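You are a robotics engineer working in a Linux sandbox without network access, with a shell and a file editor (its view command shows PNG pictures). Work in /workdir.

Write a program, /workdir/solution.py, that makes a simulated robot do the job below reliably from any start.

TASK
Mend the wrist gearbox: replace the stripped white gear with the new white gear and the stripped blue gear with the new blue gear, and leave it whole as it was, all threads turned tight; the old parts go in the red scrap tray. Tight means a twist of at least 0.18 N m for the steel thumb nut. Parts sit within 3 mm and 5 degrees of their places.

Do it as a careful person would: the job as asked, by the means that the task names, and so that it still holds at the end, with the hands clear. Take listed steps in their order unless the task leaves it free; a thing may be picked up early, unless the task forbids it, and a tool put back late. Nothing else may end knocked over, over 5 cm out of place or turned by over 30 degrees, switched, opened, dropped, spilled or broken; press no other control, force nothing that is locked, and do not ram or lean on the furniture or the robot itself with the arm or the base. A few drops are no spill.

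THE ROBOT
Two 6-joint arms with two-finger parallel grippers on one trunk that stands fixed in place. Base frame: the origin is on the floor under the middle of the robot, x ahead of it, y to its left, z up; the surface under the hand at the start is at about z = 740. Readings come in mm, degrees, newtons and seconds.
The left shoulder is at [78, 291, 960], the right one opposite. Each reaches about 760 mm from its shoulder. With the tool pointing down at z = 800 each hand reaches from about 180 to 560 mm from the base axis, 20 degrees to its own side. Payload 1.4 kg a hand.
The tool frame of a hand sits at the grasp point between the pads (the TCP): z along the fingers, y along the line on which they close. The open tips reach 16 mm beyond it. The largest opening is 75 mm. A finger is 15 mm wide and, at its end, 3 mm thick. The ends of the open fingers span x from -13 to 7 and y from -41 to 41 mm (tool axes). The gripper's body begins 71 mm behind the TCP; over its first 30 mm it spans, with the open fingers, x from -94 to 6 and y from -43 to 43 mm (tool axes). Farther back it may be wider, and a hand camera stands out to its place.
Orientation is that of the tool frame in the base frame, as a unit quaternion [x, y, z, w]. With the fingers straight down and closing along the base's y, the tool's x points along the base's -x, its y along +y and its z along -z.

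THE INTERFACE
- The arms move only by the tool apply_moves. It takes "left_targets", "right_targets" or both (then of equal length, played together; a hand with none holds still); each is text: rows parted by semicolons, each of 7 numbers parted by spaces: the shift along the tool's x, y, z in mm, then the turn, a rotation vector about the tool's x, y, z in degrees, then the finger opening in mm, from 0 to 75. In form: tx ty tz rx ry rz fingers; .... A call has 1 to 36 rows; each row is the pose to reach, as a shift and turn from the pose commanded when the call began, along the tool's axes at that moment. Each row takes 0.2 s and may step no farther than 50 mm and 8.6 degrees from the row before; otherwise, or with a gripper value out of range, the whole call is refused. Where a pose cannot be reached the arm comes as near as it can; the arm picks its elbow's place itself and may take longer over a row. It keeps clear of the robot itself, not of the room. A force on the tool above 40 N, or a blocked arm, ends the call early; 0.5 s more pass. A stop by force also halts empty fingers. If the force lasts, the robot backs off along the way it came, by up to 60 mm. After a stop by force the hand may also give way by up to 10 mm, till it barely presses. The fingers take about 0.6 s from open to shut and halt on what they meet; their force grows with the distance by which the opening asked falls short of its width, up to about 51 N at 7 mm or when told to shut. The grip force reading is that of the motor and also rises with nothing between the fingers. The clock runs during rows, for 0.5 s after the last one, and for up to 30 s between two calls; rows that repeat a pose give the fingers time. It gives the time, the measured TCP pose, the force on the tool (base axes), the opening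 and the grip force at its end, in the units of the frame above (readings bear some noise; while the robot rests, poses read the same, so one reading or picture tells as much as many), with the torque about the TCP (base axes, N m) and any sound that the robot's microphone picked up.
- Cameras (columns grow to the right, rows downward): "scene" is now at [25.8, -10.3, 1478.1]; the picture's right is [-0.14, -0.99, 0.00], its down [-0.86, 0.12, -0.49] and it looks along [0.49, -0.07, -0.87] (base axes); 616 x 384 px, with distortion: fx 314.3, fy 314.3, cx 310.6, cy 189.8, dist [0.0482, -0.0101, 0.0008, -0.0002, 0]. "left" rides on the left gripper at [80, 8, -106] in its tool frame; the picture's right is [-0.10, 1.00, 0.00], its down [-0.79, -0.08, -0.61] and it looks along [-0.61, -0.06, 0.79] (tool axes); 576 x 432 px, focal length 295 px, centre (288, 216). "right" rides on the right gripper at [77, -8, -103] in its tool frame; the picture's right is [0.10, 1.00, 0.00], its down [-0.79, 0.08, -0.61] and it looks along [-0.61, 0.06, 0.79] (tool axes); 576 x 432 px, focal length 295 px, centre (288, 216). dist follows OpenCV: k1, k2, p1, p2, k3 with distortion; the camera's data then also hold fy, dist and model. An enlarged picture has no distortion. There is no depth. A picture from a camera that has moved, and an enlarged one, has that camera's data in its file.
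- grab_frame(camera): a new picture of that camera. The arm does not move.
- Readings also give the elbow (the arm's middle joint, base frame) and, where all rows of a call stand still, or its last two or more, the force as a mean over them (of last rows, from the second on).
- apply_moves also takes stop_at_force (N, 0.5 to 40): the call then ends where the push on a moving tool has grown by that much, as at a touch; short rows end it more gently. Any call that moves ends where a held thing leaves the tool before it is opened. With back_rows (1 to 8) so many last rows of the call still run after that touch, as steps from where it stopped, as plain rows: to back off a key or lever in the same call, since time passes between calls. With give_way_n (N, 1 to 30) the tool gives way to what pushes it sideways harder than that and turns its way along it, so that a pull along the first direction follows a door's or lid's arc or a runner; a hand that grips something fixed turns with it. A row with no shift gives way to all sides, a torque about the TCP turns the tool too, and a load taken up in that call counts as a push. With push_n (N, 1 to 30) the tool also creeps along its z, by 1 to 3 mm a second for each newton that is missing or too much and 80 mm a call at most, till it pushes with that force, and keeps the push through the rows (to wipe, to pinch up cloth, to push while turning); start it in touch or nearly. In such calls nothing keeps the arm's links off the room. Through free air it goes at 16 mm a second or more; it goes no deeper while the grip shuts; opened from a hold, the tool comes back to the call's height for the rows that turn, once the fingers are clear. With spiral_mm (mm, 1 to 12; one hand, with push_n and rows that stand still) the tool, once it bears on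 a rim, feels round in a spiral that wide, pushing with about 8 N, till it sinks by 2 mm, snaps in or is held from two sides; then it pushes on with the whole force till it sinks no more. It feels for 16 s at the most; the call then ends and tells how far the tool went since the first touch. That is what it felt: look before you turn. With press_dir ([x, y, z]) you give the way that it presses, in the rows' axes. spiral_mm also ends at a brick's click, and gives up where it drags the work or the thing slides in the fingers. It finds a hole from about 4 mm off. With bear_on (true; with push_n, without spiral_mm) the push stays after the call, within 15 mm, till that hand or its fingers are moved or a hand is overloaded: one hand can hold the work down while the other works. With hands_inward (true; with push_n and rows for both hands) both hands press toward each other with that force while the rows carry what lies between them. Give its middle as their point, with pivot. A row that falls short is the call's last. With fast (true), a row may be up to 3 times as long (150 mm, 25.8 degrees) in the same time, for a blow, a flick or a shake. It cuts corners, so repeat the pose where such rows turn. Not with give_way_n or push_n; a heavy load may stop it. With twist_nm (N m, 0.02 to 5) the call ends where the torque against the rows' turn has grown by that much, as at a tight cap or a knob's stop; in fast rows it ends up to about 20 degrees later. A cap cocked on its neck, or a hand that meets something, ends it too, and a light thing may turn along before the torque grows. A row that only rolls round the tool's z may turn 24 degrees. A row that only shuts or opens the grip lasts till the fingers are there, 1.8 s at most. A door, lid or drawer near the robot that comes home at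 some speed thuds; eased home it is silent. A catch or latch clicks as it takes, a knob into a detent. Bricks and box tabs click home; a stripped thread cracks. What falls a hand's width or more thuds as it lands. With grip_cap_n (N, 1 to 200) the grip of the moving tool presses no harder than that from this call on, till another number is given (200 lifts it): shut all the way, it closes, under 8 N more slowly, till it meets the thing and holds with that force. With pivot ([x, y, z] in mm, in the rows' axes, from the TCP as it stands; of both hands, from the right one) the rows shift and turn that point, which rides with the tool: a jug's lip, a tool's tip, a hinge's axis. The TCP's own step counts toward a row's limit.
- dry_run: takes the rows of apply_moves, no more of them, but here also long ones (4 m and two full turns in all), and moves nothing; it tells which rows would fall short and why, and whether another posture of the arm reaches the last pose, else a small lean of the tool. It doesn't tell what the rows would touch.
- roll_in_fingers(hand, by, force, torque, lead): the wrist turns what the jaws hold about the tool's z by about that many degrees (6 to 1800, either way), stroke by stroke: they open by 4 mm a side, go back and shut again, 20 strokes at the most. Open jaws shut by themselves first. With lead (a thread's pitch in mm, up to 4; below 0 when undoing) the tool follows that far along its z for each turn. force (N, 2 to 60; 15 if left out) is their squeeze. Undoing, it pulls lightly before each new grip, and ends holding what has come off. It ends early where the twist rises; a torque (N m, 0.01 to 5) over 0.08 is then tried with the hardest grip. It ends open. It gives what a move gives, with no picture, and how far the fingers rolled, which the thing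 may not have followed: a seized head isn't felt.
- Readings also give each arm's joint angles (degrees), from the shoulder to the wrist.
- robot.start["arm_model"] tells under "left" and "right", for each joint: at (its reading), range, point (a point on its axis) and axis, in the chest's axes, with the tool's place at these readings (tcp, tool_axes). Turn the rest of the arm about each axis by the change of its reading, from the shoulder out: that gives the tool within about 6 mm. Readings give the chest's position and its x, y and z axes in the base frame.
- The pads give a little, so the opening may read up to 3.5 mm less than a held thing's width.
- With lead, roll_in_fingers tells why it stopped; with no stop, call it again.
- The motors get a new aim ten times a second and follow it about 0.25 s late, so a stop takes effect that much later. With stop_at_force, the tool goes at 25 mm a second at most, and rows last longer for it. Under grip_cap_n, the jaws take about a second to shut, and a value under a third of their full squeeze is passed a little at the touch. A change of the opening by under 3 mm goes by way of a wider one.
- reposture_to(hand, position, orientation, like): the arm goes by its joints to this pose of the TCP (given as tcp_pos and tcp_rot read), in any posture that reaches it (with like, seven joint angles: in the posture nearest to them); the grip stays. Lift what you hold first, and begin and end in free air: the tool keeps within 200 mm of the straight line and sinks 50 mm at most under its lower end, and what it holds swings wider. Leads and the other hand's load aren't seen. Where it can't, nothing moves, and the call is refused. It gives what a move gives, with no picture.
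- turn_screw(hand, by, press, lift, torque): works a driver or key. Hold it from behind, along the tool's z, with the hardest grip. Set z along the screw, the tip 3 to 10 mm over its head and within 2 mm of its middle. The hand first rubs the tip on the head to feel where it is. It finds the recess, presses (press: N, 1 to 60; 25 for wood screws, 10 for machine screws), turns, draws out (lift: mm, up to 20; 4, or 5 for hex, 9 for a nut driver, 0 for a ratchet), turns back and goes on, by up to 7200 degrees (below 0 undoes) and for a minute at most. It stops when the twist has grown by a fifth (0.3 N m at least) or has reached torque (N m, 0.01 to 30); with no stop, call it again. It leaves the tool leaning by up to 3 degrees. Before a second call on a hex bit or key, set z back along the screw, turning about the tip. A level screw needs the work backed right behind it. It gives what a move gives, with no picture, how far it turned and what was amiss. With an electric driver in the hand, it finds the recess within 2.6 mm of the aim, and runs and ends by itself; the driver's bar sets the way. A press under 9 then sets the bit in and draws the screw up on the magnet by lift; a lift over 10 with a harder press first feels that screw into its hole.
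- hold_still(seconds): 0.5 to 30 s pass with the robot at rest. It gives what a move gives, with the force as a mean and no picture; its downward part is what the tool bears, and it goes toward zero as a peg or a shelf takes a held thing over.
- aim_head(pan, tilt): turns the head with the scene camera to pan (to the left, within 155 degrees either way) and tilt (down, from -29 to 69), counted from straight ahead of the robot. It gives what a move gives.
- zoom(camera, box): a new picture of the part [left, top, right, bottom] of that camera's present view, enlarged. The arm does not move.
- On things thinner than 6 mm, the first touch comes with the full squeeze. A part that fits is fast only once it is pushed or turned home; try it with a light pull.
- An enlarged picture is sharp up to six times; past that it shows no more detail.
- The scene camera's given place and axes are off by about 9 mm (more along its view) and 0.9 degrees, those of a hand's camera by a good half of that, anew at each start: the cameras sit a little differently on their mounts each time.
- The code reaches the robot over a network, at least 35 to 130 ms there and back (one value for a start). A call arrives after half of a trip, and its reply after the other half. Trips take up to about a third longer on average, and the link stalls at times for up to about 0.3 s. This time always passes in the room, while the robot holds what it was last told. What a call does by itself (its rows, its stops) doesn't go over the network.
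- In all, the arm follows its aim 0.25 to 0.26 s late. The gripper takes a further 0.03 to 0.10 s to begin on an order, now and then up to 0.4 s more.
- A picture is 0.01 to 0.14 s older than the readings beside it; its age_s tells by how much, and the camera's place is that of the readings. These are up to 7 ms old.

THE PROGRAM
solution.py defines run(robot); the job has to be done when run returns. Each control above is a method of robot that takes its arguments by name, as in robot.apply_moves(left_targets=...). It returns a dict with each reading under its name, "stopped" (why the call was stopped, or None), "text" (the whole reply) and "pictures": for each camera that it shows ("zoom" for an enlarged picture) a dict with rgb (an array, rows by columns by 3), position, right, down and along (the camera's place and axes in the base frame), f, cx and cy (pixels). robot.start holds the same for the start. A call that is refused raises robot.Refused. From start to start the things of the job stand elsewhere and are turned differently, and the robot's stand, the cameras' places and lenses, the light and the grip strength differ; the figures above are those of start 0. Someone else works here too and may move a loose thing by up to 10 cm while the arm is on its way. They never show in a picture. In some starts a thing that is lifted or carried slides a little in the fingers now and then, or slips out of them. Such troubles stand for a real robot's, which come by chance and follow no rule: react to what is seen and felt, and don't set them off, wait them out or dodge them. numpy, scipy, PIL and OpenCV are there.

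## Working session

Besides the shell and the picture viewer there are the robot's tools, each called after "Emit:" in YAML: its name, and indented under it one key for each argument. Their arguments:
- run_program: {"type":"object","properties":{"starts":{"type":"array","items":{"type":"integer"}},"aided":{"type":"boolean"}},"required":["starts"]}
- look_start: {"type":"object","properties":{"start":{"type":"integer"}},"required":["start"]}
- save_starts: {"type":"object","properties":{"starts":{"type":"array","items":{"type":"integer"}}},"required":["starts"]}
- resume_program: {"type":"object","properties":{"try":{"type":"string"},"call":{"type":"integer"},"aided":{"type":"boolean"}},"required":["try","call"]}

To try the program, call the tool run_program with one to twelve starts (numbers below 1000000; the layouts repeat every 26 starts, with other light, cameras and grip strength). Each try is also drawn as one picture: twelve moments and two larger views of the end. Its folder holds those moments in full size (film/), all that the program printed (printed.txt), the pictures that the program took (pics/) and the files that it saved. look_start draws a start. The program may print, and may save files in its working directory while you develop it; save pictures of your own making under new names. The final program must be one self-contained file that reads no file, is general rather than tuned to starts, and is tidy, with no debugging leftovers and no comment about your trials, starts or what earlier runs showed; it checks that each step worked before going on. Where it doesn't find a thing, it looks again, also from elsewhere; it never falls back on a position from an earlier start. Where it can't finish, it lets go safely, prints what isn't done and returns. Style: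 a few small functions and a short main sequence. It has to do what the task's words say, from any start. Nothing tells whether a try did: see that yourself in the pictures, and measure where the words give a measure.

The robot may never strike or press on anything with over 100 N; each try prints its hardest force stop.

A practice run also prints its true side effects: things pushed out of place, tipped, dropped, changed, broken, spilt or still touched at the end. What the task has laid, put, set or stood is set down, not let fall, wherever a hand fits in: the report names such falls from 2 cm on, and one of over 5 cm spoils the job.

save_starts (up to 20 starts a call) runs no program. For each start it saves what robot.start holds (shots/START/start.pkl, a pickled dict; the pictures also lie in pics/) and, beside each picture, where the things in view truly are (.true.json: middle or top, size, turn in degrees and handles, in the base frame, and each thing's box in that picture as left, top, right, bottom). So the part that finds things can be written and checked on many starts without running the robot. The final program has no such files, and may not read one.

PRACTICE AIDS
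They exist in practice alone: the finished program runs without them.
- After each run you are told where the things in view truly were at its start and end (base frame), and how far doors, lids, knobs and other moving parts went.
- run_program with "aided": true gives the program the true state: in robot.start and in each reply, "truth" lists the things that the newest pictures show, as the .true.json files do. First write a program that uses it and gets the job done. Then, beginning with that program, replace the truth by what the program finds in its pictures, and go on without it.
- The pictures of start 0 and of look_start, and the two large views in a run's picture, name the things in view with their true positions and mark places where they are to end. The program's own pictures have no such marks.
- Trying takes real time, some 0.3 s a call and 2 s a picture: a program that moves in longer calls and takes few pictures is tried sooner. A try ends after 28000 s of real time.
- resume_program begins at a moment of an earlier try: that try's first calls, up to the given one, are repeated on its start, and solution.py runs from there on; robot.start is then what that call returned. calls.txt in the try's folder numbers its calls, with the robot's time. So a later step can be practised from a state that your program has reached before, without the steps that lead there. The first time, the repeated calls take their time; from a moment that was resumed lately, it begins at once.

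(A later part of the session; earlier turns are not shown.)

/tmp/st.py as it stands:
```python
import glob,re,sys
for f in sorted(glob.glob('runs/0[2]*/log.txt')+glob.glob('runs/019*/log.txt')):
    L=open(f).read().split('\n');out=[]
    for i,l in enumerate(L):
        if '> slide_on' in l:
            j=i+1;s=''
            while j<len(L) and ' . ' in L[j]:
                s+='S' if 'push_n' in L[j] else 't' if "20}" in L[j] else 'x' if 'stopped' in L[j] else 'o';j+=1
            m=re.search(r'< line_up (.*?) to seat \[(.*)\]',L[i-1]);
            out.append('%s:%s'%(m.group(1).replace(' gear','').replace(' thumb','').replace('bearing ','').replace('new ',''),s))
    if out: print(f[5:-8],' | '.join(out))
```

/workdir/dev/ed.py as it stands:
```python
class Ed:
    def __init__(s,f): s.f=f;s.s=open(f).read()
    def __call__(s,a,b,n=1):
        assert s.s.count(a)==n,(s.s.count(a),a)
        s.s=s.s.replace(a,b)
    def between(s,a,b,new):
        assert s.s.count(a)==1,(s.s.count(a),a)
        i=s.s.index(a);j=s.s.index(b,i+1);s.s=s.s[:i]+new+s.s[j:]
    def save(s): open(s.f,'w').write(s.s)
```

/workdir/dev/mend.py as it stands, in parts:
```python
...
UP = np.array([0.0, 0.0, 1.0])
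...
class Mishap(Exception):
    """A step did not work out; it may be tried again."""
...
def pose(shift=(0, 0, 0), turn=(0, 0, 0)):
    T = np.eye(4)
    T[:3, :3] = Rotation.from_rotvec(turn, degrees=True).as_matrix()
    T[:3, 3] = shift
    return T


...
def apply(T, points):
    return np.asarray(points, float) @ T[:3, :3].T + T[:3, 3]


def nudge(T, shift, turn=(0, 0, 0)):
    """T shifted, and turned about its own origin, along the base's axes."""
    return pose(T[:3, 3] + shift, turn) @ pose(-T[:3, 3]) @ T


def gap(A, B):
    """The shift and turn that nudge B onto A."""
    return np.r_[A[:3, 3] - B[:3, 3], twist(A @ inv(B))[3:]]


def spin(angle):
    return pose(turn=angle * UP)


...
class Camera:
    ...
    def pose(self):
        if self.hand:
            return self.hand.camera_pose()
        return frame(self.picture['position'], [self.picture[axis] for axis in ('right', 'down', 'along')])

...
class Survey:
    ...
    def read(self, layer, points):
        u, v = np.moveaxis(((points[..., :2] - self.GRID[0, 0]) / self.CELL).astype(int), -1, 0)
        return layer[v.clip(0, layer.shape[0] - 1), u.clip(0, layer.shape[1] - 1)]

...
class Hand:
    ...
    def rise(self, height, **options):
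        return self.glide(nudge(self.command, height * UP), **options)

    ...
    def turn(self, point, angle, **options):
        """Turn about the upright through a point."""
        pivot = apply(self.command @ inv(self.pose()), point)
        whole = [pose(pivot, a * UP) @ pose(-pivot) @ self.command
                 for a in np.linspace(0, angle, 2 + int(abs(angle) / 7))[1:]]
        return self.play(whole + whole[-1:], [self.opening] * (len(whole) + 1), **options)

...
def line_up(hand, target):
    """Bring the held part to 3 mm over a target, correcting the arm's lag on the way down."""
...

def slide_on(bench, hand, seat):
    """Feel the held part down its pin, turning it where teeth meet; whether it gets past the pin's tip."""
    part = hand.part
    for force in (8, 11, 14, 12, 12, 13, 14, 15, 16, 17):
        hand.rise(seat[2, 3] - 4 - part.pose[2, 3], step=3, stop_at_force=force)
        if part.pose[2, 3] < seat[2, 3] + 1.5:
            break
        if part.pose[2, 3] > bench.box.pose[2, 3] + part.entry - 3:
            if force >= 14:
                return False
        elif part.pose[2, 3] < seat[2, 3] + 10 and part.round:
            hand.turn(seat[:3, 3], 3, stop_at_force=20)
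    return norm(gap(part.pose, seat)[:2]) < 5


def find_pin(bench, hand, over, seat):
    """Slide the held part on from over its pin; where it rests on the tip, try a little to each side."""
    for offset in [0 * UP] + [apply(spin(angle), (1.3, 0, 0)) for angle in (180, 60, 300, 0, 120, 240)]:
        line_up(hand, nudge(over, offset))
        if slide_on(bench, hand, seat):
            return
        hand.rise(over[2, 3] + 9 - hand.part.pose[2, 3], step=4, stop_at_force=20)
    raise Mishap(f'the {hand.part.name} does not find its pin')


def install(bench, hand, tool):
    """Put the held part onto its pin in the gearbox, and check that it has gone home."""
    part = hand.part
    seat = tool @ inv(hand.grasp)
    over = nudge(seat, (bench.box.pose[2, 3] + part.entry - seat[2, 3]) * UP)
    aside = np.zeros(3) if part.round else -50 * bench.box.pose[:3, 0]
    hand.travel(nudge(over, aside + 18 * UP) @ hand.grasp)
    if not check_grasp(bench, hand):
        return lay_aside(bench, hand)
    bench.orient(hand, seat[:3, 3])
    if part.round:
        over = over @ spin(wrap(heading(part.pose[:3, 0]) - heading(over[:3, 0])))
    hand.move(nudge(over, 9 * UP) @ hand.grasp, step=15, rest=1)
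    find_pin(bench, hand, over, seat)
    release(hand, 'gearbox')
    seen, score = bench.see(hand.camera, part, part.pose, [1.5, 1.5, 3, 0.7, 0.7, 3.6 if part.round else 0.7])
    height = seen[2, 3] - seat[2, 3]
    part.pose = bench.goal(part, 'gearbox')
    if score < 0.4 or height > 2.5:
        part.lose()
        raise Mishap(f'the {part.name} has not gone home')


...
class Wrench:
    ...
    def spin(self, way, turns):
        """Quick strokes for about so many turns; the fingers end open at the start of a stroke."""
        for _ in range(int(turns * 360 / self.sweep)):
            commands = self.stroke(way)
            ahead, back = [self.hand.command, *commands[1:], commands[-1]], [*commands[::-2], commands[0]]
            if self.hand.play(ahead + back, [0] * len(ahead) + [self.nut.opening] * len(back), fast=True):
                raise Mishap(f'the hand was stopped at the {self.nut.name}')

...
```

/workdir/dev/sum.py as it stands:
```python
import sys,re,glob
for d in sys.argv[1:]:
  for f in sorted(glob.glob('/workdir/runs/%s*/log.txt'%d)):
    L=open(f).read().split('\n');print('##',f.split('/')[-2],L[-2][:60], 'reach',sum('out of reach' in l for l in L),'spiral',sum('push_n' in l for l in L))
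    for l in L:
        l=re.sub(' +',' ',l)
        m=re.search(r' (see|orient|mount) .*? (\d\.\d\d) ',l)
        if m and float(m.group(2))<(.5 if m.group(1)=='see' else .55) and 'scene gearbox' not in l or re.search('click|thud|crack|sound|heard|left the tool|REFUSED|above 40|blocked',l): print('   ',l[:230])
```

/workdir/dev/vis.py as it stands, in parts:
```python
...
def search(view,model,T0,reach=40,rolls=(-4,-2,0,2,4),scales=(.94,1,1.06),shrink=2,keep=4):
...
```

```bash
cd /workdir && PYTHONPATH=dev python3 - <<'E'
from ed import Ed
rep=Ed('dev/mend.py')
rep.between('def slide_on(bench, hand, seat):','def install(','''def ease_up(hand, height):
    """Raise the held part to a height, however hard it has been pressed down."""
    for _ in range(5):
        if hand.part.pose[2, 3] < height:
            hand.rise(height + 1.5 - hand.part.pose[2, 3], step=4, stop_at_force=30)


def slide_on(hand, over, seat):
    """Feel the held part down its pin, turning it where teeth meet; whether it gets onto the pin."""
    part = hand.part
    for force in [8, 11] + [14] * 8:
        hand.rise(seat[2, 3] - 4 - part.pose[2, 3], step=3, stop_at_force=force)
        if part.pose[2, 3] < seat[2, 3] + 1.5:
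            break
        if part.pose[2, 3] > over[2, 3] - 4:
            if force == 14:
                return False
        elif part.pose[2, 3] < seat[2, 3] + 10 and part.round:
            ease_up(hand, seat[2, 3] + 10)
            hand.turn(seat[:3, 3], 3.5, stop_at_force=20)
    return norm(gap(part.pose, seat)[:2]) < 5


def find_pin(hand, over, seat):
    """Slide the held part on from over its pin; where it rests on the tip, try a little to each side."""
    for offset in [0 * UP] + [apply(spin(angle), (1.3, 0, 0)) for angle in (180, 60, 300, 0, 120, 240)]:
        line_up(hand, nudge(over, offset))
        if slide_on(hand, over, seat):
            return
        ease_up(hand, over[2, 3] + 6)
    raise Mishap(f'the {hand.part.name} does not find its pin')


''')
rep("    find_pin(bench, hand, over, seat)\n","    find_pin(hand, over, seat)\n")
rep.save()
E
sed -i "s/'t' if \"20}\" in L\[j\]/'t' if \"20}\" in L[j] else 'u' if \"30}\" in L[j]/" /tmp/st.py
```

```text
(no output)
```

Emit:
run_program:
  starts: [22,23,24,25,8,10,11,18]
  aided: true

```text
start 22: the program ran to its end; ended at 905 s after 523 calls; force stops 0; side effects: none; picture: runs/028_start22/film.png
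truly, at the start (base frame, mm): white gear middle [583.0, 217.0, 759.0], turned 102.0 degrees; blue gear middle [575.0, 387.0, 755.0], turned -38.0 degrees; brass gear middle [490.0, 18.0, 809.0], turned -90.0 degrees; bearing bar middle [490.0, 50.0, 824.0], turned -90.0 degrees; steel thumb nut middle [490.0, 138.0, 835.0], turned -90.0 degrees; steel thumb nut middle [490.0, -38.0, 835.0], turned -90.0 degrees; stripped white gear middle [490.0, 81.0, 800.0], turned -90.0 degrees; stripped blue gear middle [490.0, 50.0, 804.0], turned -90.0 degrees; red scrap tray top [490.0, -240.0, 744.0], turned -90.0 degrees; red scrap tray middle [490.0, -240.0, 754.0], turned -90.0 degrees
truly, at the end (base frame, mm): white gear middle [490.0, 81.0, 800.0], turned 100.0 degrees; blue gear middle [490.0, 50.0, 804.0], turned -43.0 degrees; brass gear middle [490.0, 18.0, 809.0], turned -87.0 degrees; bearing bar middle [490.0, 49.0, 824.0], turned -90.0 degrees; steel thumb nut middle [490.0, 138.0, 835.0], turned 54.0 degrees; steel thumb nut middle [490.0, -38.0, 835.0], turned 37.0 degrees; stripped white gear middle [491.0, -271.0, 763.0], turned -111.0 degrees; stripped blue gear middle [490.0, -210.0, 759.0], turned -87.0 degrees; red scrap tray top [490.0, -240.0, 744.0], turned -90.0 degrees; red scrap tray middle [490.0, -240.0, 754.0], turned -90.0 degrees
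521 done

start 23: the program ran to its end; ended at 891 s after 491 calls; force stops 0; side effects: none; picture: runs/028_start23/film.png
truly, at the start (base frame, mm): white gear middle [561.0, 195.0, 759.0], turned 28.0 degrees; blue gear middle [406.0, 109.0, 755.0], turned -82.0 degrees; brass gear middle [490.0, -82.0, 809.0], turned -90.0 degrees; bearing bar middle [490.0, -50.0, 824.0], turned -90.0 degrees; steel thumb nut middle [490.0, 38.0, 835.0], turned -90.0 degrees; steel thumb nut middle [490.0, -138.0, 835.0], turned -90.0 degrees; stripped white gear middle [490.0, -19.0, 800.0], turned -90.0 degrees; stripped blue gear middle [490.0, -50.0, 804.0], turned -90.0 degrees; red scrap tray top [490.0, -340.0, 744.0], turned -90.0 degrees; red scrap tray middle [490.0, -340.0, 754.0], turned -90.0 degrees
truly, at the end (base frame, mm): white gear middle [490.0, -19.0, 800.0], turned 19.0 degrees; blue gear middle [490.0, -50.0, 804.0], turned -96.0 degrees; brass gear middle [490.0, -82.0, 809.0], turned -98.0 degrees; bearing bar middle [491.0, -50.0, 824.0], turned -90.0 degrees; steel thumb nut middle [490.0, 38.0, 835.0], turned 89.0 degrees; steel thumb nut middle [490.0, -138.0, 835.0], turned 67.0 degrees; stripped white gear middle [491.0, -370.0, 763.0], turned -105.0 degrees; stripped blue gear middle [489.0, -310.0, 759.0], turned -109.0 degrees; red scrap tray top [490.0, -340.0, 744.0], turned -90.0 degrees; red scrap tray middle [490.0, -340.0, 754.0], turned -90.0 degrees
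489 done

start 24: the program ran to its end; ended at 897 s after 484 calls; force stops 0; side effects: none; picture: runs/028_start24/film.png
truly, at the start (base frame, mm): white gear middle [502.0, 131.0, 759.0], turned -155.0 degrees; blue gear middle [619.0, 343.0, 755.0], turned -173.0 degrees; brass gear middle [490.0, -82.0, 809.0], turned -90.0 degrees; bearing bar middle [490.0, -50.0, 824.0], turned -90.0 degrees; steel thumb nut middle [490.0, 38.0, 835.0], turned -90.0 degrees; steel thumb nut middle [490.0, -138.0, 835.0], turned -90.0 degrees; stripped white gear middle [490.0, -19.0, 800.0], turned -90.0 degrees; stripped blue gear middle [490.0, -50.0, 804.0], turned -90.0 degrees; red scrap tray top [490.0, -340.0, 744.0], turned -90.0 degrees; red scrap tray middle [490.0, -340.0, 754.0], turned -90.0 degrees; leaflet middle [699.0, -64.0, 873.0], turned -91.0 degrees
truly, at the end (base frame, mm): white gear middle [490.0, -19.0, 800.0], turned -151.0 degrees; blue gear middle [490.0, -50.0, 804.0], turned 173.0 degrees; brass gear middle [490.0, -82.0, 809.0], turned -88.0 degrees; bearing bar middle [490.0, -50.0, 824.0], turned -90.0 degrees; steel thumb nut middle [490.0, 38.0, 835.0], turned 23.0 degrees; steel thumb nut middle [490.0, -138.0, 835.0], turned 63.0 degrees; stripped white gear middle [489.0, -369.0, 763.0], turned -128.0 degrees; stripped blue gear middle [489.0, -308.0, 759.0], turned -109.0 degrees; red scrap tray top [490.0, -340.0, 744.0], turned -90.0 degrees; red scrap tray middle [490.0, -340.0, 754.0], turned -90.0 degrees
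482 done

start 25: the program ran to its end; ended at 1079 s after 579 calls; force stops 0; side effects: none; picture: runs/028_start25/film.png
truly, at the start (base frame, mm): white gear middle [621.0, 284.0, 759.0], turned -72.0 degrees; blue gear middle [337.0, 60.0, 755.0], turned -159.0 degrees; brass gear middle [490.0, 18.0, 809.0], turned -90.0 degrees; bearing bar middle [490.0, 50.0, 824.0], turned -90.0 degrees; steel thumb nut middle [490.0, 138.0, 835.0], turned -90.0 degrees; steel thumb nut middle [490.0, -38.0, 835.0], turned -90.0 degrees; stripped white gear middle [490.0, 81.0, 800.0], turned -90.0 degrees; stripped blue gear middle [490.0, 50.0, 804.0], turned -90.0 degrees; red scrap tray top [490.0, -240.0, 744.0], turned -90.0 degrees; red scrap tray middle [490.0, -240.0, 754.0], turned -90.0 degrees
truly, at the end (base frame, mm): white gear middle [490.0, 81.0, 800.0], turned -77.0 degrees; blue gear middle [490.0, 50.0, 804.0], turned -85.0 degrees; brass gear middle [490.0, 18.0, 809.0], turned -90.0 degrees; bearing bar middle [489.0, 50.0, 824.0], turned -90.0 degrees; steel thumb nut middle [490.0, 138.0, 835.0], turned 49.0 degrees; steel thumb nut middle [490.0, -38.0, 835.0], turned 22.0 degrees; stripped white gear middle [491.0, -271.0, 763.0], turned -111.0 degrees; stripped blue gear middle [493.0, -210.0, 759.0], turned -88.0 degrees; red scrap tray top [490.0, -240.0, 744.0], turned -90.0 degrees; red scrap tray middle [490.0, -240.0, 754.0], turned -90.0 degrees
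294 the brass gear slipped out of the fingers
295 the right arm was stopped: stopped in row 1 (right hand): the held thing left the tool; the commanded pose is now the measured one
450 the right thumb nut slipped out of the fingers
451 the left arm was stopped: stopped in row 1 (left hand): the held thing left the tool; the commanded pose is now the measured one
577 done

start 8: the program ran to its end; ended at 910 s after 507 calls; force stops 0; side effects: none; picture: runs/028_start8/film.png
truly, at the start (base frame, mm): white gear middle [352.0, -94.0, 759.0], turned 135.0 degrees; blue gear middle [416.0, 302.0, 755.0], turned 67.0 degrees; brass gear middle [490.0, -132.0, 809.0], turned -90.0 degrees; bearing bar middle [490.0, -100.0, 824.0], turned -90.0 degrees; steel thumb nut middle [490.0, -12.0, 835.0], turned -90.0 degrees; steel thumb nut middle [490.0, -188.0, 835.0], turned -90.0 degrees; stripped white gear middle [490.0, -69.0, 800.0], turned -90.0 degrees; stripped blue gear middle [490.0, -100.0, 804.0], turned -90.0 degrees; red scrap tray top [490.0, -390.0, 744.0], turned -90.0 degrees; red scrap tray middle [490.0, -390.0, 754.0], turned -90.0 degrees; leaflet middle [718.0, -69.0, 873.0], turned -85.0 degrees
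truly, at the end (base frame, mm): white gear middle [490.0, -69.0, 800.0], turned 64.0 degrees; blue gear middle [490.0, -100.0, 804.0], turned 67.0 degrees; brass gear middle [490.0, -132.0, 809.0], turned -104.0 degrees; bearing bar middle [490.0, -100.0, 824.0], turned -90.0 degrees; steel thumb nut middle [490.0, -12.0, 835.0], turned 35.0 degrees; steel thumb nut middle [490.0, -188.0, 835.0], turned 58.0 degrees; stripped white gear middle [491.0, -422.0, 763.0], turned -121.0 degrees; stripped blue gear middle [490.0, -361.0, 759.0], turned -109.0 degrees; red scrap tray top [490.0, -390.0, 744.0], turned -90.0 degrees; red scrap tray middle [490.0, -390.0, 754.0], turned -90.0 degrees
220 the new white gear is not where it was
505 done

start 10: the program ran to its end; ended at 915 s after 535 calls; force stops 0; side effects: none; picture: runs/028_start10/film.png
truly, at the start (base frame, mm): white gear middle [578.0, 236.0, 759.0], turned 122.0 degrees; blue gear middle [484.0, 146.0, 755.0], turned -49.0 degrees; brass gear middle [490.0, -82.0, 809.0], turned -90.0 degrees; bearing bar middle [490.0, -50.0, 824.0], turned -90.0 degrees; steel thumb nut middle [490.0, 38.0, 835.0], turned -90.0 degrees; steel thumb nut middle [490.0, -138.0, 835.0], turned -90.0 degrees; stripped white gear middle [490.0, -19.0, 800.0], turned -90.0 degrees; stripped blue gear middle [490.0, -50.0, 804.0], turned -90.0 degrees; red scrap tray top [490.0, -340.0, 744.0], turned -90.0 degrees; red scrap tray middle [490.0, -340.0, 754.0], turned -90.0 degrees
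truly, at the end (base frame, mm): white gear middle [490.0, -19.0, 800.0], turned 114.0 degrees; blue gear middle [490.0, -50.0, 804.0], turned -29.0 degrees; brass gear middle [490.0, -82.0, 809.0], turned -92.0 degrees; bearing bar middle [490.0, -50.0, 824.0], turned -90.0 degrees; steel thumb nut middle [490.0, 38.0, 835.0], turned 63.0 degrees; steel thumb nut middle [490.0, -138.0, 835.0], turned 47.0 degrees; stripped white gear middle [488.0, -369.0, 763.0], turned -102.0 degrees; stripped blue gear middle [488.0, -311.0, 759.0], turned -108.0 degrees; red scrap tray top [490.0, -340.0, 744.0], turned -90.0 degrees; red scrap tray middle [490.0, -340.0, 754.0], turned -90.0 degrees
533 done

start 11: the program ran to its end; ended at 1044 s after 628 calls; force stops 0; side effects: none; picture: runs/028_start11/film.png
truly, at the start (base frame, mm): white gear middle [381.0, 21.0, 759.0], turned -105.0 degrees; blue gear middle [416.0, 376.0, 755.0], turned -72.0 degrees; brass gear middle [490.0, 18.0, 809.0], turned -90.0 degrees; bearing bar middle [490.0, 50.0, 824.0], turned -90.0 degrees; steel thumb nut middle [490.0, 138.0, 835.0], turned -90.0 degrees; steel thumb nut middle [490.0, -38.0, 835.0], turned -90.0 degrees; stripped white gear middle [490.0, 81.0, 800.0], turned -90.0 degrees; stripped blue gear middle [490.0, 50.0, 804.0], turned -90.0 degrees; red scrap tray top [490.0, -240.0, 744.0], turned -90.0 degrees; red scrap tray middle [490.0, -240.0, 754.0], turned -90.0 degrees; leaflet middle [727.0, 140.0, 873.0], turned -107.0 degrees
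truly, at the end (base frame, mm): white gear middle [490.0, 81.0, 800.0], turned -76.0 degrees; blue gear middle [490.0, 50.0, 804.0], turned -86.0 degrees; brass gear middle [490.0, 18.0, 809.0], turned -90.0 degrees; bearing bar middle [490.0, 50.0, 824.0], turned -90.0 degrees; steel thumb nut middle [490.0, 138.0, 835.0], turned 43.0 degrees; steel thumb nut middle [490.0, -38.0, 835.0], turned 157.0 degrees; stripped white gear middle [490.0, -270.0, 763.0], turned -99.0 degrees; stripped blue gear middle [490.0, -212.0, 759.0], turned -87.0 degrees; red scrap tray top [490.0, -240.0, 744.0], turned -90.0 degrees; red scrap tray middle [490.0, -240.0, 754.0], turned -90.0 degrees
202 the bearing bar slipped out of the fingers
378 the fingers do not get down to the bearing bar
562 the right thumb nut does not find its pin
626 done

start 18: the program ran to its end; ended at 894 s after 484 calls; force stops 0; side effects: none; picture: runs/028_start18/film.png
truly, at the start (base frame, mm): white gear middle [452.0, 104.0, 759.0], turned 108.0 degrees; blue gear middle [575.0, 241.0, 755.0], turned -177.0 degrees; brass gear middle [490.0, -182.0, 809.0], turned -90.0 degrees; bearing bar middle [490.0, -150.0, 824.0], turned -90.0 degrees; steel thumb nut middle [490.0, -62.0, 835.0], turned -90.0 degrees; steel thumb nut middle [490.0, -238.0, 835.0], turned -90.0 degrees; stripped white gear middle [490.0, -119.0, 800.0], turned -90.0 degrees; stripped blue gear middle [490.0, -150.0, 804.0], turned -90.0 degrees; red scrap tray top [490.0, -440.0, 744.0], turned -90.0 degrees; red scrap tray middle [490.0, -440.0, 754.0], turned -90.0 degrees; leaflet middle [700.0, -188.0, 873.0], turned -80.0 degrees
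truly, at the end (base frame, mm): white gear middle [490.0, -119.0, 800.0], turned 92.0 degrees; blue gear middle [490.0, -150.0, 804.0], turned 147.0 degrees; brass gear middle [490.0, -181.0, 809.0], turned -89.0 degrees; bearing bar middle [490.0, -150.0, 824.0], turned -90.0 degrees; steel thumb nut middle [490.0, -62.0, 835.0], turned 48.0 degrees; steel thumb nut middle [490.0, -238.0, 835.0], turned 55.0 degrees; stripped white gear middle [490.0, -472.0, 763.0], turned -120.0 degrees; stripped blue gear middle [488.0, -412.0, 759.0], turned -108.0 degrees; red scrap tray top [490.0, -440.0, 744.0], turned -90.0 degrees; red scrap tray middle [490.0, -440.0, 754.0], turned -90.0 degrees
482 done
```

```bash
cd /workdir; python3 dev/sum.py 028 | cut -c1-220; python3 /tmp/st.py | grep 028; grep -B6 -A14 "slipped out" runs/028_start25/log.txt | cut -c1-200
```

```text
## 028_start10  535   915 end real 1109 reach 0 spiral 0
## 028_start11  628  1044 end real 1296 reach 0 spiral 0
     118 280 see right right thumb nut 0.47 [309.8 -3.6 787. ] lean [-0.7 -0.3] d [ 0.6 -3.3 1.1 -0.6 -0.5 -0. ] est-true [-3.9 1.9 2.5]
     202 398 . l app 21 -48 4 -91 0 0 0 0 {'stop_at_force': 20} => [ 374. -146. 844.6] o 0.0 F [-3. 5. -0.] Mz 0.0 e58 stopped in row 17 (left hand): the held thing left the tool; the commanded pose is now the measured o
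     210 406 see scene bearing bar 0.20 [471.8 70.2 814.5] lean [ 0.8 -0.4] d [-6.9 3.4 -5.5 0.8 -0.4 -2.5] est-true [100.1 185.4 74.5]
     386 637 see scene bearing bar 0.18 [471.4 70.2 814.4] lean [ 0.9 -0.9] d [-7.3 3.3 -5.6 0.9 -0.9 -2.6] est-true [ 99.7 185.4 74.4]
## 028_start18  484   894 end real 1099 reach 0 spiral 0
     77 164 see right left thumb nut 0.46 [383.5 -62.6 785.4] lean [-0.6 0.9] d [-0.3 -1.4 0.3 -0.6 0.8 -0. ] est-true [-1.8 0.2 1.9]
## 028_start22  523   904 end real 1100 reach 0 spiral 0
## 028_start23  491   891 end real 1073 reach 0 spiral 0
## 028_start24  484   897 end real 1117 reach 0 spiral 0
## 028_start25  579  1079 end real 1296 reach 1 spiral 0
     295 543 . r app 21 403 -369 -198 16 -2 46 0 => [394.5 94.9 903.7] o 0.0 F [-3. -3. -0.] Mz 0.02 e49 stopped in row 1 (right hand): the held thing left the tool; the commanded pose is now the measured one
     295 543 PRINT the right arm was stopped: stopped in row 1 (right hand): the held thing left the tool; the commanded pose is now the measured one
     302 550 see scene brass gear 0.18 [499.3 24.3 795.8] lean [-1.1 -1.2] d [-5. 8.6 -3.2 -1.1 -1.2 0.2] est-true [ 96.8 -91.7 55.8]
     451 810 . l app 18 416 103 -261 -31 5 -70 0 => [355.2 -17. 902.4] o 0.0 F [-2. 2. -1.] Mz 0.03 e96 stopped in row 1 (left hand): the held thing left the tool; the commanded pose is now the measured one
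     451 810 PRINT the left arm was stopped: stopped in row 1 (left hand): the held thing left the tool; the commanded pose is now the measured one
     458 816 see scene right thumb nut 0.24 [498.3 -42.3 830. ] lean [ 0.3 -1.1] d [-5.7 -1.4 -4. 0.3 -1.1 0. ] est-true [ -5.8 -177.5 2.5]
     502 920 see right right thumb nut 0.47 [399.5 0.8 745.4] lean [3.6 2.9] d [ 0.1 0.4 -4.5 0.6 -0.2 -0. ] est-true [-0.3 -0.2 5.9]
## 028_start8  507   910 end real 1138 reach 0 spiral 0
     220 421 see right new white gear 0.11 [343.8 -54.7 745.7] lean [0.1 0.1] d [-4.1 27.5 5.7 0.1 0.1 -1.8] est-true [41.4 2.9 5.7]
     227 428 see scene new white gear 0.13 [490.6 -48.4 782.8] lean [-1.6 1.5] d [ 4.1 7.2 1.8 -1.6 1.5 1.5] est-true [188.7 8.1 42.8]
028_start10 white:xxx | white:xxuuutxuuto | blue:xo | brass:x | bar:xo | left nut:xxx | left nut:xxx | left nut:xxuutx | left nut:xxx | left nut:xo | right nut:o
028_start11 white:o | blue:o | brass:x | bar:x | left nut:x | right nut:xxx | right nut:xxx | right nut:xxx | right nut:xxx | right nut:xxx | right nut:xxx | right nut:xxx | right nut:x
028_start18 white:xuutxuuto | blue:xo | brass:o | bar:x | left nut:x | right nut:x
028_start22 white:x | blue:x | brass:x | bar:x | left nut:xxx | left nut:xxx | left nut:xxx | left nut:xxx | left nut:xxx | left nut:x | right nut:o
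028_start23 white:xo | blue:x | brass:xuutxuto | bar:x | left nut:o | right nut:x
028_start24 white:xuuto | blue:xo | brass:x | bar:x | left nut:xo | right nut:x
028_start25 white:x | blue:xxx | blue:xuto | brass:o | bar:x | left nut:xxx | left nut:xo | right nut:x
028_start8 white:xuuto | blue:x | brass:o | bar:o | left nut:xxx | left nut:x | right nut:xxx | right nut:x
 291   539   . r app 8 10 -0 28 0 0 -0 36 {'stop_at_force': 8} => [397.2  92.5 765.8] o 36.4 F [-2. -2.  1.] Mz -0.01 e68 
 292   540   . r app 1 0 0 0 0 0 0 0  => [397.3  93.3 766. ] o 22.7 F [-1. -1.  2.] Mz 0.01 e68 
 293   540   . r app 1 -1 0 -2 0 0 0 0 {'stop_at_force': 20} => [397.3  93.1 767.1] o 22.7 F [ 5.  6. -2.] Mz -0.02 e68 
 293   540 > put right gearbox
 293   540 > install right
 294   542   . r app 5 -48 2 -129 0 0 0 0  => [394.3  94.  902.4] o 0.0 F [-4. -4. -2.] Mz -0.01 e49 
 294   542 PRINT the brass gear slipped out of the fingers
 294   542 > hunt brass gear
 295   543   . r app 21 403 -369 -198 16 -2 46 0  => [394.5  94.9 903.7] o 0.0 F [-3. -3. -0.] Mz 0.02 e49 stopped in row 1 (right hand): the held thing left the tool; the commanded pose is now the me
 295   543 PRINT the right arm was stopped: stopped in row 1 (right hand): the held thing left the tool; the commanded pose is now the measured one
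 295   543 > hunt brass gear
 296   544   . r rep 1   => [394.5  94.8 903.3] o 0.0 F [3. 4. 0.] Mz 0.04 e49 
 297   549   . r app 21 403 -370 -200 16 -2 46 0  => [ 224.1 -461.8  947.2] o 0.0 F [-1.  1. -1.] Mz -0.01 e126 
 302   550 see scene brass gear 0.18 [499.3  24.3 795.8] lean [-1.1 -1.2] d [-5.   8.6 -3.2 -1.1 -1.2  0.2] est-true [ 96.8 -91.7  55.8]
 303   550 look_round scene brass gear [389.3 111.3] 10s 0.66 [400.7 117.8 740. ] tip 0 est-true [-2.   1.3  0. ]
 304   550 look_round scene brass gear [400.7 117.8] 12s 0.63 [400.8 117.8 740.1] tip 0 est-true [-1.8  1.3  0.1]
 304   550 note brass gear table tip 0 [([388.0, 119.0, 750.0], 0)]
 304   550 > pick brass gear gearbox
 304   550 plan right 0s tilt 22 head 35 slope 0.00 needed 22 width 23
 305   569   . r app 15 18 592 58 -17 2 -48 46  => [385.8 111.2 904.7] o 45.9 F [5. 7. 1.] Mz 0.0 e43 
 306   570   . r app 5 32 -1 88 0 0 -0 46  => [385.  112.3 812. ] o 45.9 F [-0.  0.  1.] Mz -0.02 e61 
--
 447   806   . l app 8 13 0 27 -0 -0 0 38 {'stop_at_force': 8} => [355.7 -15.8 760. ] o 38.1 F [-2.  2.  1.] Mz -0.02 e109 
 448   807   . l app 1 -0 0 0 0 0 0 0  => [355.5 -16.  760. ] o 24.4 F [-1.  0.  2.] Mz 0.01 e109 
 449   808   . l app 1 -1 -0 -2 0 -0 -0 0 {'stop_at_force': 20} => [354.7 -15.7 761.1] o 24.4 F [-0. -0. -2.] Mz 0.03 e109 
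 449   808 > put left gearbox
 449   808 > install left
 450   809   . l app 5 -64 -0 -125 0 -0 -0 0  => [355.5 -17.5 902.3] o 0.0 F [ 2. -0. -3.] Mz -0.08 e96 
 450   809 PRINT the right thumb nut slipped out of the fingers
 450   809 > hunt right thumb nut
 451   810   . l app 18 416 103 -261 -31 5 -70 0  => [355.2 -17.  902.4] o 0.0 F [-2.  2. -1.] Mz 0.03 e96 stopped in row 1 (left hand): the held thing left the tool; the commanded pose is now the mea
 451   810 PRINT the left arm was stopped: stopped in row 1 (left hand): the held thing left the tool; the commanded pose is now the measured one
 451   810 > hunt right thumb nut
 452   811   . l rep 1   => [354.9 -16.7 902.6] o 0.0 F [1. 0. 0.] Mz 0.0 e96 
 453   815   . l app 18 416 105 -262 -31 5 -70 0  => [220.6 464.9 946.3] o 0.0 F [ 0. -1. -0.] Mz 0.05 e126 
 458   816 see scene right thumb nut 0.24 [498.3 -42.3 830. ] lean [ 0.3 -1.1] d [-5.7 -1.4 -4.   0.3 -1.1  0. ] est-true [  -5.8 -177.5    2.5]
 459   816 look_round scene right thumb nut [289.4  85.8] 13s 0.69 [292.1  89.9 755.2] tip 179 est-true [-4.5  0.9  0.7]
 460   816 look_round scene right thumb nut [292.1  89.9] 24s 0.67 [292.1  89.9 755.2] tip 178 est-true [-4.4  0.8  0.7]
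 460   816 note right thumb nut loose tip 179 [([490.0, 138.0, 835.0], 0), ([282.0, 91.0, 747.0], 180)]
 460   816 > pick right thumb nut gearbox
 460   816 plan right 1s tilt 47 head 107 slope 0.01 needed -131 width 25
 461   851   . r app 16 101 533 30 -70 -11 -102 48  => [283.8  75.5 900.2] o 47.9 F [-4. -4. -0.] Mz 0.01 e104 
 462   852   . r app 5 73 -5 67 -0 0 0 48  => [285.2  76.9 802.5] o 47.9 F [-1. -0.  1.] Mz 0.0 e112 
```

```bash
cd /workdir && awk '$1>=192 && $1<=232 || $1>=368 && $1<=395' runs/028_start11/log.txt | cut -c1-210; echo; awk '$1>=216 && $1<=232' runs/028_start8/log.txt | cut -c1-200
```

```text
 192   384 see left bearing bar 0.89 [ 368.8 -122.1  746.2] lean [-0.9  0.2] d [-0.2 -1.   1.4 -0.8 -0.1 -0.2] est-true [-2.5 -5.4  6.2]
 192   384 note bearing bar loose tip 0 [([380.0, -132.0, 744.0], 0)]
 192   384 > pick bearing bar table
 192   384 plan left 0s tilt 22 head -89 slope -0.00 needed 22 width 30
 193   385   . l app 4 -45 5 -90 0 -0 -0 43  => [ 372.5 -149.   913.6] o 42.6 F [-5.  7. -2.] Mz -0.06 e42 
 194   386   . l rep 1   => [ 372.4 -149.   913.4] o 42.6 F [ 2. -2.  1.] Mz 0.01 e42 
 195   387   . l app 1 1 0 0 1 -1 0 53  => [ 372.7 -147.3  911.7] o 52.6 F [ 4. -4.  1.] Mz 0.02 e43 
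 196   389   . l app 5 44 -5 86 0 -0 -0 53  => [ 370.7 -146.4  817.8] o 52.6 F [ 2. -1.  0.] Mz 0.03 e63 
 198   390 see left bearing bar 0.87 [ 370.3 -120.6  745.1] lean [-1.1  0.6] d [ 1.6  1.5 -1.  -0.2  0.4  0.3] est-true [-0.8 -3.9  5.1]
 199   391   . l app 1 9 1 14 0 -0 -0 43  => [ 373.7 -145.9  801.3] o 42.6 F [-3.  3.  1.] Mz 0.01 e64 
 200   394   . l app 8 14 -1 27 0 -0 -0 43 {'stop_at_force': 8} => [ 374.4 -146.3  771.4] o 42.6 F [-2.  1.  1.] Mz 0.03 e65 
 201   394   . l app 1 0 0 0 0 0 0 0  => [ 373.4 -146.4  770.7] o 29.5 F [-2.  2.  2.] Mz -0.01 e65 
 201   394 > draw_off left bearing bar
 202   398   . l app 21 -48 4 -91 0 0 0 0 {'stop_at_force': 20} => [ 374.  -146.   844.6] o 0.0 F [-3.  5. -0.] Mz 0.0 e58 stopped in row 17 (left hand): the held thing left the tool; the commanded pose is now 
 202   398 PRINT the bearing bar slipped out of the fingers
 202   398 > hunt bearing bar
 203   400   . l app 3 -31 3 -60 -0 -0 -0 0  => [ 373.4 -146.5  913.5] o 0.0 F [-4.  6. -2.] Mz -0.02 e44 
 204   400   . l rep 1   => [ 373.7 -146.3  912.7] o 0.0 F [ 3. -4.  1.] Mz -0.01 e44 
 205   406   . l app 23 517 -147 -331 -48 6 -93 0  => [248.3 468.7 956.6] o 0.0 F [-0. -0. -1.] Mz 0.02 e126 
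 210   406 see scene bearing bar 0.20 [471.8  70.2 814.5] lean [ 0.8 -0.4] d [-6.9  3.4 -5.5  0.8 -0.4 -2.5] est-true [100.1 185.4  74.5]
 211   406 look_round scene bearing bar [ 369.7 -105.4] 3s 0.89 [ 375.9 -114.1  740.2] tip 0 est-true [1.8 2.4 0.2]
 212   406 look_round scene bearing bar [ 375.9 -114.1] 5s 0.91 [ 375.8 -114.2  740.1] tip 0 est-true [1.7 2.4 0.1]
 212   406 note bearing bar table tip 0 [([383.0, -132.0, 744.0], 0)]
 212   406 ==== STEP 6 take the brass gear off real 481
 212   406 > pick brass gear table
 212   406 plan right 0s tilt 22 head 53 slope 0.00 needed 22 width 23
 213   416   . r app 15 -107 548 68 -26 -3 -64 36  => [484.6  16.1 905.2] o 36.1 F [-5. -3.  0.] Mz 0.01 e48 
 214   417   . r app 2 11 1 28 0 -0 0 36  => [485.4  18.  876.8] o 36.1 F [0. 1. 1.] Mz -0.05 e53 
 217   418 orient right 0.61 d [ 1.1 -1.5 -0.5 -0.2 -0.1 -0.2] off [-12.3  13.7  -1.5   0.4   1.8  -2.2]
 218   422   . r app 13 17 3 46 -0 -0 -0 36 {'stop_at_force': 8} => [483.6  18.7 826. ] o 36.1 F [5. 4. 0.] Mz 0.02 e62 
 219   423   . r app 1 0 0 0 0 0 -0 0  => [485.4  17.5 825.9] o 23.1 F [ 0. -1.  0.] Mz -0.01 e62 
 219   423 > draw_off right brass gear
 220   425   . r app 8 -14 -1 -35 0 -0 -0 0 {'stop_at_force': 20} => [483.7  18.  860. ] o 23.1 F [-4. -4. -2.] Mz -0.03 e56 
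 220   425 < draw_off brass gear to seat [-1.5  1.1 33.9 -0.4  0.8  0.1]
 220   425 > put right table
 220   425 > lay_aside right
 220   425 > set_down right
 221   426   . r app 2 -18 -1 -43 0 -0 -0 0  => [483.4  18.  905.9] o 23.1 F [-0. -0. -2.] Mz 0.02 e46 
 222   428   . r app 4 -5 141 1 0 -0 0 0  => [368.2 100.8 903.2] o 23.1 F [ 3.  3. -1.] Mz 0.08 e62 
 223   429   . r app 5 35 4 88 -0 0 0 0  => [368.7 102.9 811.7] o 23.1 F [-1.  0. -0.] Mz 0.0 e75 
 225   430 see right brass gear 0.72 [360.7 120.7 784.6] lean [-0.1  1.1] d [-2.3  1.1  0.4 -0.2  0.5  0.4] est-true [1.9 0.5 2.6]
 226   434   . r app 16 23 0 57 0 -0 0 0 {'stop_at_force': 8} => [370.  104.2 769.1] o 23.1 F [-2. -2.  0.] Mz -0.01 e78 stopped in row 14 (right hand)
 227   435   . r app 5 4 -7 18 1 -0 0 0 {'stop_at_force': 12} => [371.9 106.3 768.6] o 23.0 F [-0. -1.  2.] Mz -0.01 e78 stopped in row 4 (right hand)
 227   435 > release right loose
 228   436   . r app 1 0 0 0 -0 0 -0 36  => [372.8 106.2 769.1] o 36.0 F [2. 2. 2.] Mz 0.0 e78 
 229   438   . r app 4 -18 -1 -41 -0 0 -0 36  => [370.7 104.7 810.9] o 36.0 F [ 0. -1. -1.] Mz 0.03 e76 
 231   439 see right brass gear 0.67 [362.2 124.9 742.6] lean [-0.1  1.1] d [-1.7  1.3  0.7 -0.7  0.6  0.5] est-true [-0.5  1.6  2.6]
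 231   439 note brass gear table tip 1 [([375.0, 108.0, 750.0], 0)]
 231   439 ==== STEP 7 scrap the stripped blue gear real 514
 231   439 > pick stripped blue gear tray
 231   439 plan right 2s tilt 27 head 11 slope 0.00 needed 27 width 12
 232   442   . r app 4 -39 -3 -88 -0 0 -0 36  => [369.2 107.4 905.7] o 36.0 F [-0. -1. -1.] Mz 0.03 e61 
 368   611 see right brass gear 0.63 [478.7  35.5 799.3] lean [-0.1  0.9] d [-0.3  1.1  0.1  0.   0.8  0.2] est-true [-0.2  0.6  0.3]
 368   611 ==== STEP 12 fit the bearing bar real 768
 368   611 > pick bearing bar gearbox
 368   611 plan left 0s tilt 22 head -91 slope 0.00 needed 22 width 30
 369   612   . r app 2 -14 -2 -32 -0 0 -0 36  => [487.2  16.8 904.4] o 35.9 F [ 0. -1. -2.] Mz -0.02 e51 
 370   613   . r rep 1   => [487.2  16.6 902.8] o 35.9 F [3. 3. 1.] Mz 0.03 e51 
 371   618   . r app 20 492 -84 -258 25 5 64 36  => [ 238.3 -485.7  945.1] o 35.9 F [ 0. -1.  0.] Mz -0.03 e123 
 372   622   . l app 16 6 -622 16 47 -5 95 53  => [ 387.9 -141.3  913.8] o 53.0 F [-4.  5. -1.] Mz -0.02 e38 
 373   623   . l app 5 45 -5 92 0 -0 -0 53  => [ 386.2 -139.3  812.4] o 53.0 F [-2.  0.  0.] Mz 0.04 e59 
 375   624 see left bearing bar 0.88 [ 373.  -119.7  743.5] lean [-0.8  0.1] d [-2.8 -5.5  3.5 -0.8  0.1 -0.1] est-true [-1.2 -3.   3.5]
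 376   625   . l app 1 -0 -3 13 0 -0 0 43  => [ 383.8 -144.1  800.1] o 43.2 F [-4.  6.  2.] Mz -0.02 e59 
 377   628   . l app 8 13 -2 27 0 -0 -0 43 {'stop_at_force': 8} => [ 384.  -145.8  778.4] o 43.0 F [ 0. -1.  2.] Mz 0.03 e60 stopped in row 8 (left hand)
 378   629   . l app 3 2 -7 8 0 -0 0 43 {'stop_at_force': 12} => [ 382.  -146.6  777. ] o 42.9 F [ 4. -1. 12.] Mz -0.06 e61 
 378   629 PRINT the fingers do not get down to the bearing bar
 378   629 > hunt bearing bar
 379   630   . l app 5 -61 7 -123 0 0 0 43  => [ 377.6 -146.4  906.9] o 43.2 F [-4.  5. -1.] Mz -0.03 e42 
 380   631   . l rep 1   => [ 378.  -145.9  905.6] o 43.2 F [ 3. -3.  0.] Mz -0.02 e42 
 381   636   . l app 22 509 -175 -324 -47 6 -96 43  => [247.2 467.  957. ] o 43.2 F [-0.  0.  0.] Mz -0.05 e126 
 386   637 see scene bearing bar 0.18 [471.4  70.2 814.4] lean [ 0.9 -0.9] d [-7.3  3.3 -5.6  0.9 -0.9 -2.6] est-true [ 99.7 185.4  74.4]
 387   637 look_round scene bearing bar [ 369.7 -109.3] 3s 0.90 [ 375.7 -114.4  740.2] tip 0 est-true [1.5 2.2 0.2]
 388   637 look_round scene bearing bar [ 375.7 -114.4] 3s 0.90 [ 375.6 -114.3  740.2] tip 0 est-true [1.4 2.3 0.2]
 388   637 note bearing bar table tip 0 [([383.0, -132.0, 744.0], 0)]
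 388   637 > pick bearing bar gearbox
 388   637 plan left 0s tilt 22 head -91 slope 0.00 needed 22 width 30
 389   646   . l app 16 7 -622 16 47 -5 95 53  => [ 378.7 -140.5  913.9] o 53.0 F [-4.  6. -2.] Mz 0.06 e42 
 390   647   . l app 5 45 -5 92 0 -0 -0 53  => [ 379.8 -141.6  812.2] o 53.0 F [ 0. -1.  1.] Mz 0.04 e61 
 392   648 see left bearing bar 0.87 [ 372.7 -120.5  743.4] lean [-1.   0.1] d [-2.9 -6.2  3.4 -1.   0.1 -0.1] est-true [-1.5 -3.8  3.4]
 393   650   . l app 1 -1 -3 13 0 -0 0 43  => [ 377.2 -146.5  801.5] o 43.2 F [-0.  1. -0.] Mz -0.05 e60 
 394   652   . l app 8 13 -2 27 0 -0 -0 43 {'stop_at_force': 8} => [ 376.8 -146.7  771.7] o 43.2 F [ 0. -0.  1.] Mz 0.05 e63 
 395   653   . l app 1 0 0 0 0 -0 0 0  => [ 377.2 -147.   771.1] o 29.6 F [-0.  1. -0.] Mz 0.0 e63 

 216   416   . r rep 1   => [ 485.3 -428.1  910.7] o 25.4 F [ 2. -1.  1.] Mz -0.04 e92 
 217   419   . r app 11 206 289 -95 -35 1 -72 35  => [345.1 -90.9 912.5] o 35.6 F [-1. -2.  0.] Mz 0.01 e114 
 218   420   . r app 4 35 0 73 -0 0 0 35  => [345.2 -88.6 831.6] o 35.6 F [-1.  1.  1.] Mz -0.02 e125 
 220   421 see right new white gear 0.11 [343.8 -54.7 745.7] lean [0.1 0.1] d [-4.1 27.5  5.7  0.1  0.1 -1.8] est-true [41.4  2.9  5.7]
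 220   421 PRINT the new white gear is not where it was
 220   421 > hunt new white gear
 221   423   . r app 3 -36 -0 -72 0 0 -0 35  => [345.4 -89.  910.8] o 35.6 F [-1.  0. -3.] Mz -0.04 e114 
 222   426   . r app 16 351 -68 -225 37 1 73 35  => [ 231.2 -492.4  956.2] o 35.6 F [-1.  1. -1.] Mz -0.01 e124 
 227   428 see scene new white gear 0.13 [490.6 -48.4 782.8] lean [-1.6  1.5] d [ 4.1  7.2  1.8 -1.6  1.5  1.5] est-true [188.7   8.1  42.8]
 228   428 look_round scene new white gear [289.4 -56.5] 10s 0.78 [301.8 -57.7 740.2] tip 0 est-true [-0.8  0.3  0.2]
 229   428 look_round scene new white gear [301.7 -57.8] 13s 0.79 [301.8 -57.7 740.2] tip 0 est-true [-0.8  0.3  0.2]
 229   428 note new white gear table tip 0 [([306.0, -69.0, 759.0], 0)]
 229   428 > pick new white gear gearbox
 229   428 plan right 1s tilt 22 head 90 slope 0.00 needed 22 width 12
 230   448   . r app 14 71 431 5 -46 -2 -94 35  => [297.3 -63.1 913.9] o 35.6 F [-3. -3. -1.] Mz -0.05 e116 
 231   449   . r app 4 34 1 73 -0 0 0 35  => [299.6 -62.  832.9] o 35.6 F [-1.  0.  1.] Mz -0.03 e126 
```

```bash
cd /workdir && cat > /tmp/n.py <<'E'
import glob,re,sys,numpy as np
for f in sorted(glob.glob('runs/%s*/log.txt'%sys.argv[1])):
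    L=open(f).read().split('\n');on=False
    for i,l in enumerate(L):
        if '> install' in l:
            j=next(j for j in range(i,len(L)) if ' see ' in L[j] or 'PRINT' in L[j])
            on='nut' in L[j] and ' see ' in L[j]
            if on:
                o=L[j+1];g=lambda s,k:np.array(re.search(k+r' \[(.*?)\]',s).group(1).split(),float)
                e=g(L[j],'est-true')+g(o,' d')[:3] if 'est-true' in L[j] else ''
                print('\n',f[9:-8],l.split()[-1],L[j].split()[0],'sc',L[j].split()[7],o.split()[4],'d',g(L[j],' d')[:3],'lean',g(L[j],'lean'),'e-t',np.round(e,1),end=' ')
        m=re.search(r'< slide_on .*nut to seat \[(.*)\]',l)
        if m and on: v=m.group(1).split();print('(%s %s%s)'%(v[0],v[1],' IN' if float(v[2])<8 else ''),end='')
print()
E
python3 /tmp/n.py 028; python3 /tmp/n.py 027; python3 /tmp/n.py 022
```

```text
 start10 left 360 sc 0.76 0.59 d [ 0.4  4.2 -0. ] lean [-0.1  0.7] e-t [-0.1  0.3 -0.1] (2.4 0.1)(-2.9 0.7)(-1.1 1.7)(-0.6 -1.)(1.4 1.8 IN)
 start10 right 475 sc 0.69 0.70 d [ 1.5 -5.   0.4] lean [-0.   0.5] e-t [ 0.3  0.1 -0.3] (-0.4 0.4 IN)
 start11 left 427 sc 0.74 0.68 d [-0.5 -0.8  0.1] lean [-0.6  0.3] e-t [-0.4 -0.5  0.4] (0.1 0. IN)
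 start11 left 500 sc 0.66 0.65 d [-0.4 -0.4  0. ] lean [-0.4  0.6] e-t [-0.7 -1.5  1.5] (0.3 0.)(-1.5 0.2)(0.8 1.7)(1.3 -1.)(-0.2 0.9)(0.6 0.4)(0.1 0.3)
 start11 left 568 sc 0.65 0.63 d [-0.1  0.2  0. ] lean [0.3 0.5] e-t [0.  0.3 1.4] (-0.2 -0.3 IN)
 start18 right 352 sc 0.71 0.62 d [-0.7  0.2  0.3] lean [0.2 0.3] e-t [ 0.1 -0.4  0.1] (-1.4 1.3 IN)
 start18 right 425 sc 0.74 0.63 d [-0.5 -1.2 -0. ] lean [0.4 1.1] e-t [-0.5  0.1  0.3] (-0.3 -0.1 IN)
 start22 left 346 sc 0.69 0.59 d [-0.4  0.2 -0.2] lean [-0.1  0.5] e-t [-1.   1.3 -0.4] (0.5 0.)(-1.5 0.3)(0.1 1.6)(-0.4 -1.2)(1.3 -0.3)(-0.9 1.4 IN)
 start22 right 464 sc 0.69 0.65 d [-1.4 -0.2  0.5] lean [-0.7  0.2] e-t [-0.6  0.2  0.4] (-0.2 -0.2 IN)
 start23 left 360 sc 0.76 0.63 d [ 0.7  2.3 -0.8] lean [0.2 0.7] e-t [-0.5 -0.1  0.5] (-0.2 -0.4 IN)
 start23 right 433 sc 0.73 0.64 d [ 0.4 -3.3  0.2] lean [-1.   0.5] e-t [-0.6 -0.3 -0.5] (-1.6 0.3 IN)
 start24 right 352 sc 0.65 0.68 d [-0.8  0.   0.6] lean [-0.5  0.6] e-t [ 0.6 -0.9  0. ] (-0.5 -0.5 IN)
 start24 right 425 sc 0.67 0.66 d [ 0.2 -2.3  0.5] lean [0.  0.9] e-t [-0.9 -0.4  0.1] (-1.5 0.5 IN)
 start25 left 372 sc 0.72 0.65 d [-0.5  0.4  0.6] lean [0.9 0.1] e-t [-0.7  0.5  0.4] (0.1 -0.1)(-0.5 1.2 IN)
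 start25 right 518 sc 0.68 0.61 d [-1.2 -0.2  0.1] lean [-0.2  0.7] e-t [-0.5 -0.4  0.5] (-0.4 -0.4 IN)
 start8 right 355 sc 0.70 0.64 d [ 1.1 -3.4 -0.1] lean [-0.7  0.5] e-t [ 0.4 -0.7  0.9] (-1.1 -0.9)(-0.9 0.8 IN)
 start8 right 437 sc 0.74 0.57 d [ 0.1 -0.4  0.6] lean [0.2 0.3] e-t [ 0.3 -0.9 -0.1] (-0.5 0.2)(-0.6 -0.5 IN)

 start14 right 347 sc 0.75 0.68 d [-0.4  0.5  0.3] lean [0.1 1. ] e-t [-0.3  0.3  1.1] (-0.6 0.1 IN)
 start14 right 422 sc 0.72 0.69 d [-1.3  1.   0.1] lean [0.1 0.8] e-t [ 0.4 -0.3 -0.1] (-1.1 -0.9)(-0.3 -0.3 IN)
 start15 left 348 sc 0.68 0.68 d [-0.7  0.9  0.5] lean [-0.1  0.6] e-t [-0.2 -0.4  0.1] (-0.6 0.1 IN)
 start15 left 421 sc 0.65 0.72 d [-1.3 -0.5  1.5] lean [0.9 0.4] e-t [-0.5 -0.1  0.8] (0.1 -0.8)(-1.4 -0.5 IN)
 start20 right 356 sc 0.71 0.63 d [-1.  -0.6 -2.3] lean [-0.1 -0.1] e-t [-0.3  0.9  0.6] (1.2 -0.1)(-1. 0.6 IN)
 start20 right 437 sc 0.70 0.59 d [-0.9 -1.1  0.1] lean [0.4 0. ] e-t [-0.1  1.  -0.5] (-0.7 -0.6 IN)
 start21 left 353 sc 0.70 0.68 d [-0.8  1.   0.1] lean [-0.3  0.4] e-t [ 0.7  1.2 -0.5] (0.1 0.5 IN)
 start21 right 424 sc 0.70 0.67 d [ 0.2 -2.4  0.5] lean [0.4 0.2] e-t [-0.1 -0.1 -0.4] (-1. 0.4 IN)

 start1 right 349 sc 0.64 0.63 d [-0.1  0.5 -0. ] lean [0.1 0.3] e-t [1.4 0.  0. ] (0.5 -0.8 IN)
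 start1 right 414 sc 0.65 0.62 d [ 0.3 -0.1  0.6] lean [-1.  -0.6] e-t [ 1.3  0.2 -0.1] (0.4 -0.2 IN)
 start3 left 362 sc 0.62 0.69 d [ 0.2  0.4 -0.3] lean [-0.7  0.2] e-t [ 0.1 -0.1 -0.9] (0.1 -0.1 IN)
 start3 left 424 sc 0.62 0.64 d [ 0.2 -0.1 -0.2] lean [0.  0.3] e-t [ 1.  -0.5 -0.8] (-0.3 -1.1 IN)
 start4 left 344 sc 0.63 0.73 d [ 1.2  5.6 -1.1] lean [-0.4 -0.2] e-t [ 0.3 -0.3 -1.4] (-0.6 -1.6 IN)
 start4 right 412 sc 0.65 0.66 d [-0.1 -1.7  0. ] lean [ 0.2 -0.2] e-t [ 0.3  1.1 -0.7] (0.2 -0.2 IN)
 start57 right 341 sc 0.60 0.67 d [ 0.4  0.4 -0.5] lean [0.3 0.2] e-t [ 0.8 -0.7  0.1] (-0. 1.4 IN)
 start57 right 403 sc 0.67 0.62 d [ 0.6 -1.  -0.5] lean [0.3 0.1] e-t [ 0.6  0.2 -0.6] (0.5 0.1 IN)
 start6 left 353 sc 0.62 0.66 d [-0.2  0.2 -0.6] lean [-0. -0.] e-t [ 0.7 -0.7 -0.4] (0.2 -1.4 IN)
 start6 left 416 sc 0.62 0.66 d [ 0.5  0.3 -0. ] lean [-0.6 -0.2] e-t [ 1.1 -0.1 -0.6] (0.6 -0.8 IN)
 start68 right 381 sc 0.62 0.65 d [-0.4 -0.3 -0.9] lean [0.1 0. ] e-t [1.  0.3 0.3] (-0.2 0.2 IN)
 start68 right 446 sc 0.64 0.67 d [ 0.  -0.8 -0.5] lean [ 0.2 -0.7] e-t [0.8 0.4 0.1] (0.2 -0.7 IN)
```

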